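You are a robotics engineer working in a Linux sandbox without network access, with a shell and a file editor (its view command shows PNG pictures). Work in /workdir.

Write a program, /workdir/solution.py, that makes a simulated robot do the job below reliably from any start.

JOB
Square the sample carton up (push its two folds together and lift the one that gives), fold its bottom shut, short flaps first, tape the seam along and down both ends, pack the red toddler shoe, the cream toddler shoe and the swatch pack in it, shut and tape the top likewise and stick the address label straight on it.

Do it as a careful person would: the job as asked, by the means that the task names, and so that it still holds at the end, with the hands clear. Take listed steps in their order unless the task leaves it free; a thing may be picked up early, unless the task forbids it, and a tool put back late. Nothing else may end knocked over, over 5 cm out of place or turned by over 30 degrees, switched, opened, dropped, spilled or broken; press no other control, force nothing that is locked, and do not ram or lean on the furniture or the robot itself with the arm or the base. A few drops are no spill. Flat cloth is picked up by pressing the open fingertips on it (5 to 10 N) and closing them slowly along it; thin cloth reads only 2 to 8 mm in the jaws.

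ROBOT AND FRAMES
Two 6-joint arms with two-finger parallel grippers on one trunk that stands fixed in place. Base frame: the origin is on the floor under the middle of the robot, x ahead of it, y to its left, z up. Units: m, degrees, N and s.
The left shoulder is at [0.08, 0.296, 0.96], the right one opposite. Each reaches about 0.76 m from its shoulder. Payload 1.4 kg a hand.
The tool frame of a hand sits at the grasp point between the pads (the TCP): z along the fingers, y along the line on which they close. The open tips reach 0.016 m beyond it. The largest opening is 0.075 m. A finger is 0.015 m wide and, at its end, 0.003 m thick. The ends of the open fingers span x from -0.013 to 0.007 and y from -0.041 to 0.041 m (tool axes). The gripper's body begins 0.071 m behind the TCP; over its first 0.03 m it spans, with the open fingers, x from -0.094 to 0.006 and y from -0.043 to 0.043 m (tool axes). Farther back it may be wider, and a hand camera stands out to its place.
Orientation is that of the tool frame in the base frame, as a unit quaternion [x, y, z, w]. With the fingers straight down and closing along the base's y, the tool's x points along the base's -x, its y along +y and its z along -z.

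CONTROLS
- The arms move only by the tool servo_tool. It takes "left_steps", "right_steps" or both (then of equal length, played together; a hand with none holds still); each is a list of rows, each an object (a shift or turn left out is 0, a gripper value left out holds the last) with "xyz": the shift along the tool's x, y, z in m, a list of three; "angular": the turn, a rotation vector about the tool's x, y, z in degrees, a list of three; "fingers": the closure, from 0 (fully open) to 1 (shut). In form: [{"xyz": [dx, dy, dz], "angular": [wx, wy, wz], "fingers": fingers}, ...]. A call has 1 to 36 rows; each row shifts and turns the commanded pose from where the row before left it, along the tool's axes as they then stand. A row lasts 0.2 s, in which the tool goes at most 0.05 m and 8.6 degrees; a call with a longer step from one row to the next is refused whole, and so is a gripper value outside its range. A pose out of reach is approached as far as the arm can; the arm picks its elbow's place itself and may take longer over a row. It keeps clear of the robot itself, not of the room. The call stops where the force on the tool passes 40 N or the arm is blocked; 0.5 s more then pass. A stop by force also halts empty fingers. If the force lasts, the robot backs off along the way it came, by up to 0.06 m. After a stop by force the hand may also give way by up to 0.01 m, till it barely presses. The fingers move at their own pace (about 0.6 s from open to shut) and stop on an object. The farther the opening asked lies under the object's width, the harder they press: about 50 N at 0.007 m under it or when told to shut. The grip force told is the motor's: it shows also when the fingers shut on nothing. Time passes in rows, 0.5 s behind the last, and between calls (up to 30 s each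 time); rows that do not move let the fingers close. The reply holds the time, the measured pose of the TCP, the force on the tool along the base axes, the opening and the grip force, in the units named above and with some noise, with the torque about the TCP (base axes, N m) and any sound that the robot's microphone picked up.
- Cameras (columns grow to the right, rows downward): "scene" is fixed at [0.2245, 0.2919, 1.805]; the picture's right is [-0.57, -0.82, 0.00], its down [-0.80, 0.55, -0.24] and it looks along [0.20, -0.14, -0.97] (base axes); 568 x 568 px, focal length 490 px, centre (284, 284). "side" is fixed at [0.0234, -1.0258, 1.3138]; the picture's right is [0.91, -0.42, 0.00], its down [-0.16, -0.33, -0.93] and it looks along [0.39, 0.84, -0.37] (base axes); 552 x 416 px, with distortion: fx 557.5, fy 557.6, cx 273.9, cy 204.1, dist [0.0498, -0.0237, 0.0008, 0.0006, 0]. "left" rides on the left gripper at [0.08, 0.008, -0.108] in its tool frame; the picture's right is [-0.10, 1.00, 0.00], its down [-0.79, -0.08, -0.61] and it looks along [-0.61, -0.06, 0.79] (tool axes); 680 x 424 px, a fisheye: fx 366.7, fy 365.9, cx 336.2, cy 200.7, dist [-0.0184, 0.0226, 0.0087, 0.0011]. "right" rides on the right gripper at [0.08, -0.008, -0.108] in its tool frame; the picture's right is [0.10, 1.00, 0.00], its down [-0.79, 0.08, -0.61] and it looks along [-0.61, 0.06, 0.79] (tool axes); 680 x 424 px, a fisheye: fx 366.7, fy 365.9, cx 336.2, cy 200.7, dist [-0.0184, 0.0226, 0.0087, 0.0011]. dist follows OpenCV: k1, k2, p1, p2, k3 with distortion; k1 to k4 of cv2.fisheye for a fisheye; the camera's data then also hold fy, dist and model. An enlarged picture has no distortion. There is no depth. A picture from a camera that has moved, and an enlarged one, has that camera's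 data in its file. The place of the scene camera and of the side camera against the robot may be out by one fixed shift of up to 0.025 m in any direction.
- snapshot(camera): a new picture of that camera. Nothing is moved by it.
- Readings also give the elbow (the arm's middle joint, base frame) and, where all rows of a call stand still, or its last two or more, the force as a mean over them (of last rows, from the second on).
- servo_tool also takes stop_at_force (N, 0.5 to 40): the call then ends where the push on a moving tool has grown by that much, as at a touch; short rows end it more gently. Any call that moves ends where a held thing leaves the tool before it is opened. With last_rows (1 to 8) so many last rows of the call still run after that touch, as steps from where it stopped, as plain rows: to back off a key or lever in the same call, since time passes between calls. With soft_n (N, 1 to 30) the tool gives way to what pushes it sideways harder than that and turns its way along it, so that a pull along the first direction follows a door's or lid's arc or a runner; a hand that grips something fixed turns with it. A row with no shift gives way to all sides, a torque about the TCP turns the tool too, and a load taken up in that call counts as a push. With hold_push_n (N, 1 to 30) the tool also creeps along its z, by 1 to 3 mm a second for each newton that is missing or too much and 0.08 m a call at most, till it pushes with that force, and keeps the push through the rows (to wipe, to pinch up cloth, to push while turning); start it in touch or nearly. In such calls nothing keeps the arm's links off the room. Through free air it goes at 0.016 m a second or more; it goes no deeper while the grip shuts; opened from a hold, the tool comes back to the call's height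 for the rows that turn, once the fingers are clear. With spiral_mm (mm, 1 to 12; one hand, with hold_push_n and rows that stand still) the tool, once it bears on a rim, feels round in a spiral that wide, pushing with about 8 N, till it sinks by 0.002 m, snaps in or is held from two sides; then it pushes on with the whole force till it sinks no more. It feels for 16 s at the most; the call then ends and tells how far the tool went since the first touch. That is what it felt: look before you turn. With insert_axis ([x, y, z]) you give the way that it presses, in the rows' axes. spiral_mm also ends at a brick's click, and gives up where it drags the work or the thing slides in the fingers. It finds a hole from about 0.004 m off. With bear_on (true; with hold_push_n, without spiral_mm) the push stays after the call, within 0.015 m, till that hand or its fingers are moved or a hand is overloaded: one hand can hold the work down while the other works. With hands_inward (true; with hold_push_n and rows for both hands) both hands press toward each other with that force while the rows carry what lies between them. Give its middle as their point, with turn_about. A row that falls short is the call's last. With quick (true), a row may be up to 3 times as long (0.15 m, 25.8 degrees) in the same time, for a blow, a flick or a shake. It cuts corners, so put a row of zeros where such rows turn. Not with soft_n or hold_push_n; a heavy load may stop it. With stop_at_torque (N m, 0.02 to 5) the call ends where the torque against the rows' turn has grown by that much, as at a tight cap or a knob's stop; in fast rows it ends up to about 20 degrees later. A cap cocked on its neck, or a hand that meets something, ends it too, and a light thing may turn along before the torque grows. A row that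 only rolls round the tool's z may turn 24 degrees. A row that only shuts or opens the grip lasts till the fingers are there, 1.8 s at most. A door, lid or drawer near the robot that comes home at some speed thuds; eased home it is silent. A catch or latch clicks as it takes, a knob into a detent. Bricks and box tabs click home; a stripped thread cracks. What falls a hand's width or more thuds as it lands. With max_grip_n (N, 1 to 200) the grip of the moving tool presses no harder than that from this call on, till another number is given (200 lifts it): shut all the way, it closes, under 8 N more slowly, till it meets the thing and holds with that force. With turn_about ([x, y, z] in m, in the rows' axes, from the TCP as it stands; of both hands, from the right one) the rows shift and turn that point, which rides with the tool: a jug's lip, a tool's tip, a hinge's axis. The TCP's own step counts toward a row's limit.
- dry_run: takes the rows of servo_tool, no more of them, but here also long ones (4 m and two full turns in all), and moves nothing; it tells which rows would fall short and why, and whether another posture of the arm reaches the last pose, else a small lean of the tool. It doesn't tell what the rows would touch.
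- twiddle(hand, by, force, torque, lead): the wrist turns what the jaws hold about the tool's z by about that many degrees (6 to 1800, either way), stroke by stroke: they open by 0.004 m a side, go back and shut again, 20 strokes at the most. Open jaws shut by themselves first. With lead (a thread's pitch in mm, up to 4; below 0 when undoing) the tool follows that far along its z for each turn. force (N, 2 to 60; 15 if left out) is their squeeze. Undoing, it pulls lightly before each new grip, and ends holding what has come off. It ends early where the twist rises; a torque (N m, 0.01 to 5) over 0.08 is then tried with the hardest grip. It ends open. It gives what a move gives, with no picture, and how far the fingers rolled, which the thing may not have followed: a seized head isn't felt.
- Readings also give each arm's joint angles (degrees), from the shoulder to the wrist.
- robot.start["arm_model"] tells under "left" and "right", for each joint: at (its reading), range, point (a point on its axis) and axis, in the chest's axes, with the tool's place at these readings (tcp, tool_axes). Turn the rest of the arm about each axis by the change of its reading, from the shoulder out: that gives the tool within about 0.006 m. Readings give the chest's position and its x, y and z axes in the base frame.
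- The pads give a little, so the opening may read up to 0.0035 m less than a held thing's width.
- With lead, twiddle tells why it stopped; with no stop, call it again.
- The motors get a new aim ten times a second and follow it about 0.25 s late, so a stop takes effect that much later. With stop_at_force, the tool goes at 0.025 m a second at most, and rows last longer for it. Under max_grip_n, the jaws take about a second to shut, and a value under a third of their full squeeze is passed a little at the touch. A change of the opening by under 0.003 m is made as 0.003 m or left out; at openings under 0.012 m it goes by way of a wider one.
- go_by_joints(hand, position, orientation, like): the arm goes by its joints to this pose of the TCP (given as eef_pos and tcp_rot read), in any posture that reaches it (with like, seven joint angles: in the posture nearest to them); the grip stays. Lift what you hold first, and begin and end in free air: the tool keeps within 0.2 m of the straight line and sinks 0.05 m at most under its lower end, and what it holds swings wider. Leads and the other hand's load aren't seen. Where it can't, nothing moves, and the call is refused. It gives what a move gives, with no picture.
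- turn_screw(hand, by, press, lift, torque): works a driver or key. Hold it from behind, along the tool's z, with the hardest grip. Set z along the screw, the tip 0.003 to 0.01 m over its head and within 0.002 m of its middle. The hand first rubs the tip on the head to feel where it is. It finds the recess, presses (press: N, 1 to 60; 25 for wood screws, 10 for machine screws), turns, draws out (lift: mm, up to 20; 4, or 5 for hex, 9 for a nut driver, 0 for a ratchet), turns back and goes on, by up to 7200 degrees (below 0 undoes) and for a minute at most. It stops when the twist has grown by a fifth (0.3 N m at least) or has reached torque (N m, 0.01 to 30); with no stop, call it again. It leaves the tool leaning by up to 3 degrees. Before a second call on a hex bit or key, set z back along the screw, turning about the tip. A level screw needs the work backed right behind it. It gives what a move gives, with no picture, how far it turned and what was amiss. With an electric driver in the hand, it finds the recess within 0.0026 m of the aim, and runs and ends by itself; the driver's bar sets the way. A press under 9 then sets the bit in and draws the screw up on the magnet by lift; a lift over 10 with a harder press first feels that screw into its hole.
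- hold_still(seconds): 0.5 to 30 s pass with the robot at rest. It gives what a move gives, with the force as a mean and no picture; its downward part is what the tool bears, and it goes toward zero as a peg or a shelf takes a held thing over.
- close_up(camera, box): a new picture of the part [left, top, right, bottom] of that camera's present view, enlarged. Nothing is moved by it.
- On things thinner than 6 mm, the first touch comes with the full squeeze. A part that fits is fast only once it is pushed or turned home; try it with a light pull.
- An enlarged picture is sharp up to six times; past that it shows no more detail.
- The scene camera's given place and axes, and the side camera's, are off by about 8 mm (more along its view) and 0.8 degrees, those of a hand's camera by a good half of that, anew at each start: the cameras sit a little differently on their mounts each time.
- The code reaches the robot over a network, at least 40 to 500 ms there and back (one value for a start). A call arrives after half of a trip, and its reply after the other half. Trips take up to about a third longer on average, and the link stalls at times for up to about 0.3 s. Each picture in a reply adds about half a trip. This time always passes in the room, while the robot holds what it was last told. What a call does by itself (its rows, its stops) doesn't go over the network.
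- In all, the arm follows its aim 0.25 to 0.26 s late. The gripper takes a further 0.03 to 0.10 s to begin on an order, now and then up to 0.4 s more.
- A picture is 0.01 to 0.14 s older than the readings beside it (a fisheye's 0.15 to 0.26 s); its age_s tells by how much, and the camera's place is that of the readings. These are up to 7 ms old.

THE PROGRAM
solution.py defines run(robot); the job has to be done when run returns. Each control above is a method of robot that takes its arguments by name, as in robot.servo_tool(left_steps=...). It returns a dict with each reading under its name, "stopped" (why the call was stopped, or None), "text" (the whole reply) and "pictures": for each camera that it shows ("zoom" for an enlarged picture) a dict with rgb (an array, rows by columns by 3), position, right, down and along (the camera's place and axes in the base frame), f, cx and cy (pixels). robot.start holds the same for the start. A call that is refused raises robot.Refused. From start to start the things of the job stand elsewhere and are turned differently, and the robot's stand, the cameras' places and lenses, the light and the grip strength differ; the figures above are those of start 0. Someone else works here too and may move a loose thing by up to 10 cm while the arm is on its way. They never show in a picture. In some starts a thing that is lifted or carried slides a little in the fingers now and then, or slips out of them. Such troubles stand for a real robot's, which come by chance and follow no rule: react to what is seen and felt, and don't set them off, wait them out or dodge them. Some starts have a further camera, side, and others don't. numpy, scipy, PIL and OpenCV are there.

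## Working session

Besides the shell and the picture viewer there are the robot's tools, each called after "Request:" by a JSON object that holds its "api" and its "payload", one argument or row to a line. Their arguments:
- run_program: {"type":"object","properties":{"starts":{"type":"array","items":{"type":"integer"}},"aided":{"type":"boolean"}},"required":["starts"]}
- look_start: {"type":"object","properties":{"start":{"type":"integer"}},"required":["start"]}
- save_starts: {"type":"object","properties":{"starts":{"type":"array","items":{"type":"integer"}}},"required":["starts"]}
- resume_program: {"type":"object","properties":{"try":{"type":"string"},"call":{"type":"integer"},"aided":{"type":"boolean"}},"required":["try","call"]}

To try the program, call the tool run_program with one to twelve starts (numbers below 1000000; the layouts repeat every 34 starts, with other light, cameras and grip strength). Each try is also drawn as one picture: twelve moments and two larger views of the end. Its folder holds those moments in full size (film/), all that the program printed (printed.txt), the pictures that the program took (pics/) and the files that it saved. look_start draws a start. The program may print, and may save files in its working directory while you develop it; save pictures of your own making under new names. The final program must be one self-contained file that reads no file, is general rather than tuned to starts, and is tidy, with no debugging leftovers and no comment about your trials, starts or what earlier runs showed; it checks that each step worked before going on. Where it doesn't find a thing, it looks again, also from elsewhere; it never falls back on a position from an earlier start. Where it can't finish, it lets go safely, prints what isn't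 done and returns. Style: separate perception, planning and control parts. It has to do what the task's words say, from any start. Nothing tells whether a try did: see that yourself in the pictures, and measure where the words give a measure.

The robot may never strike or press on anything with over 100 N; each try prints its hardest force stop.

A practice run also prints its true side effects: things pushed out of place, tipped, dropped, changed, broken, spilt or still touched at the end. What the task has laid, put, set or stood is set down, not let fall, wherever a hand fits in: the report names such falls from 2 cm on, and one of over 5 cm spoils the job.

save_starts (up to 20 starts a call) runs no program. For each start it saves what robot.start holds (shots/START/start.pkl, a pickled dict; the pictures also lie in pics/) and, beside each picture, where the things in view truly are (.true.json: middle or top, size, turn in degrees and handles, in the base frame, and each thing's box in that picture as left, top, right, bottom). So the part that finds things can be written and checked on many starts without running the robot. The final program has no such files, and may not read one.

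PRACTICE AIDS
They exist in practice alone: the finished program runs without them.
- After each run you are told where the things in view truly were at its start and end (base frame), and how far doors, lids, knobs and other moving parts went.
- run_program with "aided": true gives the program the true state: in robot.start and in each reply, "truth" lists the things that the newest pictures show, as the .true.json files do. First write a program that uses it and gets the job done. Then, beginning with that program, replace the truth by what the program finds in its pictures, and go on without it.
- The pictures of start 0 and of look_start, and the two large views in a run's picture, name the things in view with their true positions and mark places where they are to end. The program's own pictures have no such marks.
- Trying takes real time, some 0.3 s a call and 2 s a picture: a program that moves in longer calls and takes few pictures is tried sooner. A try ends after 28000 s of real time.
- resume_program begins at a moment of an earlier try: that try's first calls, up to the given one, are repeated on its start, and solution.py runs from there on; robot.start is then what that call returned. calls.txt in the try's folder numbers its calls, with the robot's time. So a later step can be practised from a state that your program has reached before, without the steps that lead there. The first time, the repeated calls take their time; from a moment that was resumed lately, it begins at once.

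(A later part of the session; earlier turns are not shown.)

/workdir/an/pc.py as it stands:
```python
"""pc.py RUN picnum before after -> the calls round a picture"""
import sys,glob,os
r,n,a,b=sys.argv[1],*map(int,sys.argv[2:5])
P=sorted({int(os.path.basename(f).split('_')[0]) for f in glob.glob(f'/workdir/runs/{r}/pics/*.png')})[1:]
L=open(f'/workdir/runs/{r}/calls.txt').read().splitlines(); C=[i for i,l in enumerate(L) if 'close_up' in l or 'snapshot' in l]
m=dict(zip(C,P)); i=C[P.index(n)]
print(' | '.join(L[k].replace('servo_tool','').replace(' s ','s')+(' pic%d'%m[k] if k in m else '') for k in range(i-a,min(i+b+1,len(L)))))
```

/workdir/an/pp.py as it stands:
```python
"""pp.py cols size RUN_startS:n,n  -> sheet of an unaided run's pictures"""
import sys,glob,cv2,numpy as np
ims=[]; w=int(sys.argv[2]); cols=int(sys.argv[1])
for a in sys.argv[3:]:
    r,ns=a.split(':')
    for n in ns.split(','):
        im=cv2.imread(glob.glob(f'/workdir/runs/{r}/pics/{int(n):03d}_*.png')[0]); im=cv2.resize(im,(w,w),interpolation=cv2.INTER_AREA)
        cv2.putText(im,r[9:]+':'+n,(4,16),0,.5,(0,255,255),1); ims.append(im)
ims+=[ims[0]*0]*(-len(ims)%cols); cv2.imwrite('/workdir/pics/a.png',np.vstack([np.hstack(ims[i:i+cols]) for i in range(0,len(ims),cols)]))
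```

```bash
cd /workdir; cd an; python3 lab2.py 112; cd ..; ls runs/112_start239/pics | grep png | tail -42 | cut -c1-5 | tr '\n' ' '; echo; ls runs/112_start237/pics | grep png | tail -12 | cut -c1-5 | tr '\n' ' '; sed -n '/^def plan_bend/,/^class Hold/p' src/c_planning.py
```

```text
112 230 591 1.2 (3,-50) | 604 1.8 (-2,-40) | 610 1.6 (-2,-39) | 612 1.8 (-2,-40) h -123
112 231 775 0.9 (6,-39) | 778 -0.9 (-3,-36) | 790 2.1 (-1,-40) | 800 1.9 (-1,-40) | 802 2.1 (-1,-40) h -123
112 232 566 1.4 (7,-42) | 569 5.6 (-1,-33) | 580 -0.2 (-1,-36) | 588 -0.4 (-2,-36) | 591 -0.5 (-2,-36) h -109
112 233 736 -0.1 (-10,-40) | 747 0.1 (-7,-40) | 754 -4.3 (-50,-57) | 756 0.1 (-7,-40) | 758 0.1 (-7,-40) h -124
112 234 589 -0.4 (11,-56) | 592 0.9 (10,-38) | 605 1.9 (1,-45) | 611 2.0 (2,-45) | 613 1.7 (0,-45) h -66
112 235 574 4.4 (7,-34) | 585 -0.4 (9,-37) | 592 -1.0 (10,-38) | 594 -0.4 (9,-37) h -118
112 236 568 2.9 (3,-33) | 580 -1.0 (4,-39) | 587 -0.6 (4,-39) | 589 -1.1 (4,-39) h -126
112 237 625 1.6 (-20,-48) | 628 4.6 (-10,-39) | 639 6.2 (-7,-45) | 645 5.8 (-7,-45) | 647 6.0 (-7,-45) h -95
112 238 636 4.5 (5,-34) | 648 1.4 (5,-37) | 655 1.3 (5,-37) | 657 1.2 (5,-37) | 659 1.5 (5,-37) h -108
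112 240 580 1.4 (6,-38) | 592 -0.6 (6,-37) | 598 -0.3 (4,-37) | 600 -0.6 (5,-37) h -106
112 257 604 -4.3 (5,-30) | 607 -0.1 (-32,-38) | 619 -0.3 (-31,-37) | 627 -0.3 (-31,-37) | 629 0.0 (-31,-37) h -125
337_z 345_z 347_z 357_z 367_l 372_l 382_z 384_z 386_z 395_l 397_l 407_z 409_z 418_z 420_z 428_z 431_z 433_z 440_z 441_z 442_z 444_z 451_z 452_z 453_z 455_z 461_z 462_z 463_z 472_z 473_z 474_z 482_z 483_z 484_z 491_z 492_z 493_z 501_z 502_z 503_z 512_z 
555_z 570_z 593_z 594_z 596_z 607_z 623_z 625_z 628_z 639_z 645_z 647_z def plan_bend(carton, bench):
    """The outer fingers' pads, which do not skid, bend the short flaps in between the long ones; that squares and stiffens the tube."""
    def build(carton, left_pitch, right_pitch, across):
        def aim(hand, angle, force, gap=BOARD, up=0.0):
            point, folding = carton.on_flap(-SIDE[hand] * carton.along, angle, 0.058, gap)
            axes = hand_axes(carton, hand, of_hand(hand, left_pitch, right_pitch), 6 + angle / 4)
            return Aim(point + carton.across * (across + SIDE[hand] * 0.0012 * carton.shear) + UP * up, axes, 0.04, folding * force,
                       np.array([-0.003, SIDE[hand] * 0.02, 0.016]))

        phases = {'come': both(aim, (0, 0, 0.022, 0.06), (0, 0, 0.018)),
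                  'work': both(aim, *[(angle, min(angle / 8, 4)) for angle in range(0, 91, 15)]),
                  'ease': both(aim, (75, 1), (55, 0)),
                  'go': both(aim, (50, 0, BOARD, 0.065))}
        return Stroke(phases, replace(carton, upper=(170, 0, 0)).boxes(), 0, 0.004, result=replace(carton, upper=(48, 0, 0), shear=0.0))

    return tune(build, carton, bench, left_pitch=(0, 8, 30), right_pitch=(0, 8, 30), across=(-0.035, -0.015, 0.01))


def plan_short_flaps(carton, bench, bend, backing=None, movable=False):
    """Each hand folds the short flap at its end by `bend` degrees, unless it is `backing` its wall against the other hand.
    Two fingertips at each end keep the tube square meanwhile."""
    def build(carton, left_pitch, right_pitch, lean, across, radius):
        def aim(hand, angle, force, gap=0.004, out=0):
            if hand == backing:
                angle, force, out = 0, 0.7 * force * max(cos_sin(angle)[0], 0), -0.015 - radius
            point, folding = carton.on_flap(-SIDE[hand] * carton.along, angle, radius + out, gap)
            leaning = np.interp(angle, (0, 90, 135, 160), (42, lean, 15, 8))
            axes = hand_axes(carton, hand, of_hand(hand, left_pitch, right_pitch), leaning, 90)
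            return Aim(point + carton.across * across, axes, 0.055, folding * force, OUTER_CORNER)

        rest, keys = 0.6 * bend, [(angle, min(angle / 15, 3 + angle / 100)) for angle in np.linspace(0, bend, 9)]
        phases = {'come': both(aim, (0, 0, 0.055, 0.005), (0, 0, 0.025)),
                  'begin': both(aim, *keys[:3]),
                  'work': both(aim, *keys[3:]),
                  'ease': both(aim, (0.85 * bend, 3), (0.7 * bend, 1), (0.55 * bend, 0)),
                  'go': both(aim, (0.55 * bend, 0, 0.04, -0.015), (25, 0, 0.05, 0.025))}
        return Stroke(phases, replace(carton, upper=(170, 0, 0)).boxes(), result=replace(carton, upper=(rest, 0, 0)))

    return tune(build, carton, bench, movable, left_pitch=(0, 2, 30), right_pitch=(0, 2, 30), lean=(22, 26, 36),
                across=(-0.02, 0, 0.025), radius=(0.054, 0.06, 0.063))


def long_flap_aim(carton, hand, pitch, lean, along, angle, force, gap=0.006, radius=0.065):
    """The left hand works the near long flap and the right hand the far one. A flap that has sprung back resists less up to where it was."""
    point, folding = carton.on_flap(-SIDE[hand] * carton.across, angle, radius, gap)
    axes = hand_axes(carton, hand, pitch - angle / 12, lean, 90)
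    rest = carton.upper[of_hand(hand, 1, 2)]
    force *= np.interp(angle, (rest, 1.68 * rest), (0, 1)) if rest > 0 else 1
    return Aim(point - SIDE[hand] * carton.along * along, axes, push=folding * force)


def plan_spread(carton, bench, bend, movable=False):
    """A long flap that leans inward bars the short ones; both are bent outward, a little beyond what they spring back."""
    def build(carton, left_pitch, right_pitch, left_lean, right_lean):
        def aim(hand, angle, force, gap=0.003, radius=0.065):
            posture = of_hand(hand, (left_pitch, left_lean), (right_pitch, right_lean))
            return long_flap_aim(carton, hand, *posture, 0, -angle, -force, -gap, radius)

        phases = {'come': both(aim, (0, 0, 0.035, 0.12), (0, 0, 0.035)),
                  'work': both(aim, *LONG_FLAP_FORCES[:4], (bend, 8)),
                  'ease': both(aim, (bend / 2, 2), (0, 0, 0.025)),
                  'go': both(aim, (0, 0, 0.025, 0.12))}
        return Stroke(phases, carton.boxes(), result=carton)

    return tune(build, carton, bench, movable, **{**LONG_FLAP_POSTURES, 'left_pitch': (-10, 0, 20), 'right_pitch': (0, 15, 30)})


def long_flaps_stroke(carton, left_pitch, right_pitch, left_lean, right_lean, backed=True):
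    """One hand shuts the long flap that is further down, `backed` by the other hand low on the second flap, where that is stiff.
    Then it bears on its flap, which keeps the carton still while the other hand folds the second."""
    rest = dict(zip(SIDE, carton.upper[1:]))
    bearer, folder = ('left', 'right') if rest['left'] > rest['right'] + 8 else ('right', 'left')
    first = rest[bearer]

    def aim(hand, *key, along=None):
        posture = of_hand(hand, (left_pitch, left_lean), (right_pitch, right_lean))
        return long_flap_aim(carton, hand, *posture, along or (0.035 if hand == bearer else -0.005), *key)

    def bear(angle, force, against=ZERO):
        return replace(aim(bearer, angle, 0, 0.006, 0.067 if backed else 0.06), push=-UP * force - 0.75 * at_height(against, 0))

    def back(gap, radius=0.047, against=ZERO):
        force = max(abs(against @ carton.across) + 0.3 * against[2], 0)
        return replace(aim(folder, rest[folder] + 0.8 * force, 0, gap, radius, along=-0.04), push=SIDE[folder] * carton.across * force)

    if backed:
        shutting = [aim(bearer, *key, 0.006, 0.063) for key in [(first, 0)] + [key for key in LONG_FLAP_FORCES if key[0] > first]]
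        phases = {'come': {bearer: [aim(bearer, first, 0, 0.03, 0.1), aim(bearer, first, 0, 0.029, 0.062)],
                           folder: [back(0.04, 0.085), back(0.02)]},
                  'press': {bearer: shutting + [bear(90, 18)], folder: [back(0.006, against=aim.push) for aim in shutting]}}
        gaps = gap_to_boxes(balls_at('right', phases['come']['right']), carton.boxes()) - 0.002
    else:
        phases = {'come over': {bearer: [bear(first - 8, 0).shifted(UP * up) for up in (0.05, 0.02)]},
                  'press': {bearer: [bear(first, 0), bear(60, 8), bear(75, 11), bear(90, 18)]}}
        gaps = ()
    effort, radius = of_hand(folder, (1.15, 0.069), (1, 0.065))
    folding = [aim(folder, angle, force * effort, 0.006, radius) for angle, force in LONG_FLAP_FORCES]
    phases.update({'come round': {folder: [aim(folder, 0, 0, 0.03, 0.1), aim(folder, 0, 0, 0.025, 0.062)]},
                   'fold': {folder: folding, bearer: [bear(90, 18, aim.push) for aim in folding]},
                   'ease': both(aim, (90, 6), (75, 2), (50, 0), (30, 0)),
                   'go': both(aim, (20, 0, 0.01, 0.085))})
    sweep = [box for angle in (30, 50, 70) for box in replace(carton, upper=(90, *of_hand(folder, (angle, 90), (90, angle)))).boxes()
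             if box.centre[2] > carton.top]
    return Stroke(phases, gaps=[*gaps, *gap_to_boxes(balls_at(bearer, [bear(90, 0)]), sweep)], result=replace(carton, upper=SPRUNG))


def plan_long_flaps(carton, bench, movable=False):
    """For short flaps that stay down."""
    return tune(long_flaps_stroke, carton, bench, movable, **{**LONG_FLAP_POSTURES, 'right_pitch': (0, 12, 28, 2)})


def astride_aim(carton, hand, lean, along, angle, press=0.0, hold=0.0, gap=0.0, back=0.0):
    """The lower fingertip stays on one spot of the short flap and the upper pad on the far flap's edge, for neither slides."""
    depth = 0.0565
    tip = carton.spot(0, WIDTH / 2 - 0.0355, carton.rim - 0.003)
    edge, folding = carton.on_flap(carton.across, angle, FLAP, 0)
    span = math.sqrt(np.sum((edge - tip) ** 2) - depth ** 2)
    pitch = heading_of(((edge - tip)[2], (tip - edge) @ carton.across)) + heading_of((depth, span))
    axes, down = hand_axes(carton, hand, pitch, lean, 90), turn(carton.along, pitch) @ -UP
    opening = min(span - 0.002 + gap, FULL_OPENING)
    upper = LEFTWARD * np.sign(axes[2, 1]) * opening / 2
    push = -UP * np.interp(angle, (30, 60), (6, 4.5)) - carton.across * np.interp(angle, (0, 10, 18, 32), (0, 1.6, 1.6, 0.3))
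    return Aim(edge - folding * gap - SIDE[hand] * carton.along * along - axes[:, 2] * back, axes, opening, push * press,
               OUTER_CORNER + upper - axes.T @ down * depth, -hold, OUTER_CORNER - upper)


def plan_straddle(carton, bench, movable=False):
    """For short flaps that spring up: the lower fingertips hold them down while the closing jaws fold the far flap over them.
    Then the right hand takes that flap over, and the left one folds the near flap."""
    def build(carton, last, lean, along, **postures):
        def astride(hand, *key):
            return astride_aim(carton, hand, lean, along, *key)

        def away(hand):
            out = astride(hand, last, 0, 0, 0.008, 0.075)
            return [astride(hand, last, 0, 0, 0.008, 0.004), out, out.shifted(UP * 0.05)]

        second = long_flaps_stroke(replace(carton, upper=(90, 0, last)), **postures, backed=False)
        press = second.phases.pop('press')['right']
        phases = {'come': both(astride, (0, 0, 0, 0.04, 0.095), (0, 0, 0, 0.033, 0.055)),
                  'hold': both(astride, (0, 0, 0, 0.01, 0.03), (0, 0, 4, 0.003)),
                  'work': both(astride, *[(angle, min(angle / 10, 1), 4) for angle in np.linspace(0, last, 12)]),
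                  'leave': {'left': [astride('left', last, 1.9, 4)], 'right': away('right')},
                  'come over': second.phases.pop('come over'),
                  'take over': {'right': press[:2]},
                  'yield': {'left': away('left')},
                  'press': {'right': press[2:]},
                  **second.phases}
        bodies = np.array([balls_at(hand, path[-1:])[0, len(FINGER_BALLS):] for hand, path in phases['work'].items()])
        return replace(second, phases=phases, gaps=[*gap_to_boxes(bodies, carton.boxes()) + 0.008, *second.gaps])

    return tune(build, carton, bench, movable, last=(54, 58, 59, 2), lean=(36, 44, 54), along=(0.072, 0.08, 0.088), **LONG_FLAP_POSTURES)


# --- Taping ---

@dataclass(frozen=True)
class Hold:
```

```bash
cd /workdir; python3 an/pp.py 5 360 112_start239:409,418,420,428,431,433,440,442,444,451,453,461,472,491,512 112_start237:623,625,628,639,647; python3 an/pc.py 112_start239 428 12 36
```

```text
369 1019.0s | 370 1021.1s | 371 1021.2sclose_up pic418 | 372 1029.2s | 373 1029.3sclose_up pic420 | 374 1042.6s | 375 1044.2s | 376 1045.5s | 377 1047.4s | 378 1050.5s | 379 1052.4s | 380 1054.1s | 381 1054.2sclose_up pic428 | 382 1061.2s | 383 1061.4sclose_up pic431 | 384 1066.7s | 385 1066.8sclose_up pic433 | 386 1077.6s | 387 1079.6s | 388 1080.9s | 389 1084.2s | 390 1088.6s | 391 1095.8s | 392 1096.0sclose_up pic440 | 393 1096.8sclose_up pic441 | 394 1097.1sclose_up pic442 | 395 1101.1s | 396 1101.3sclose_up pic444 | 397 1109.7s | 398 1111.4s | 399 1114.7s | 400 1119.2s | 401 1126.3s | 402 1126.5sclose_up pic451 | 403 1127.7sclose_up pic452 | 404 1128.0sclose_up pic453 | 405 1132.0s | 406 1132.2sclose_up pic455 | 407 1140.6s | 408 1142.3s | 409 1145.6s | 410 1150.1s | 411 1157.2s | 412 1157.4sclose_up pic461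 | 413 1158.2sclose_up pic462 | 414 1158.5sclose_up pic463 | 415 1166.8s | 416 1168.5s | 417 1169.9s
```

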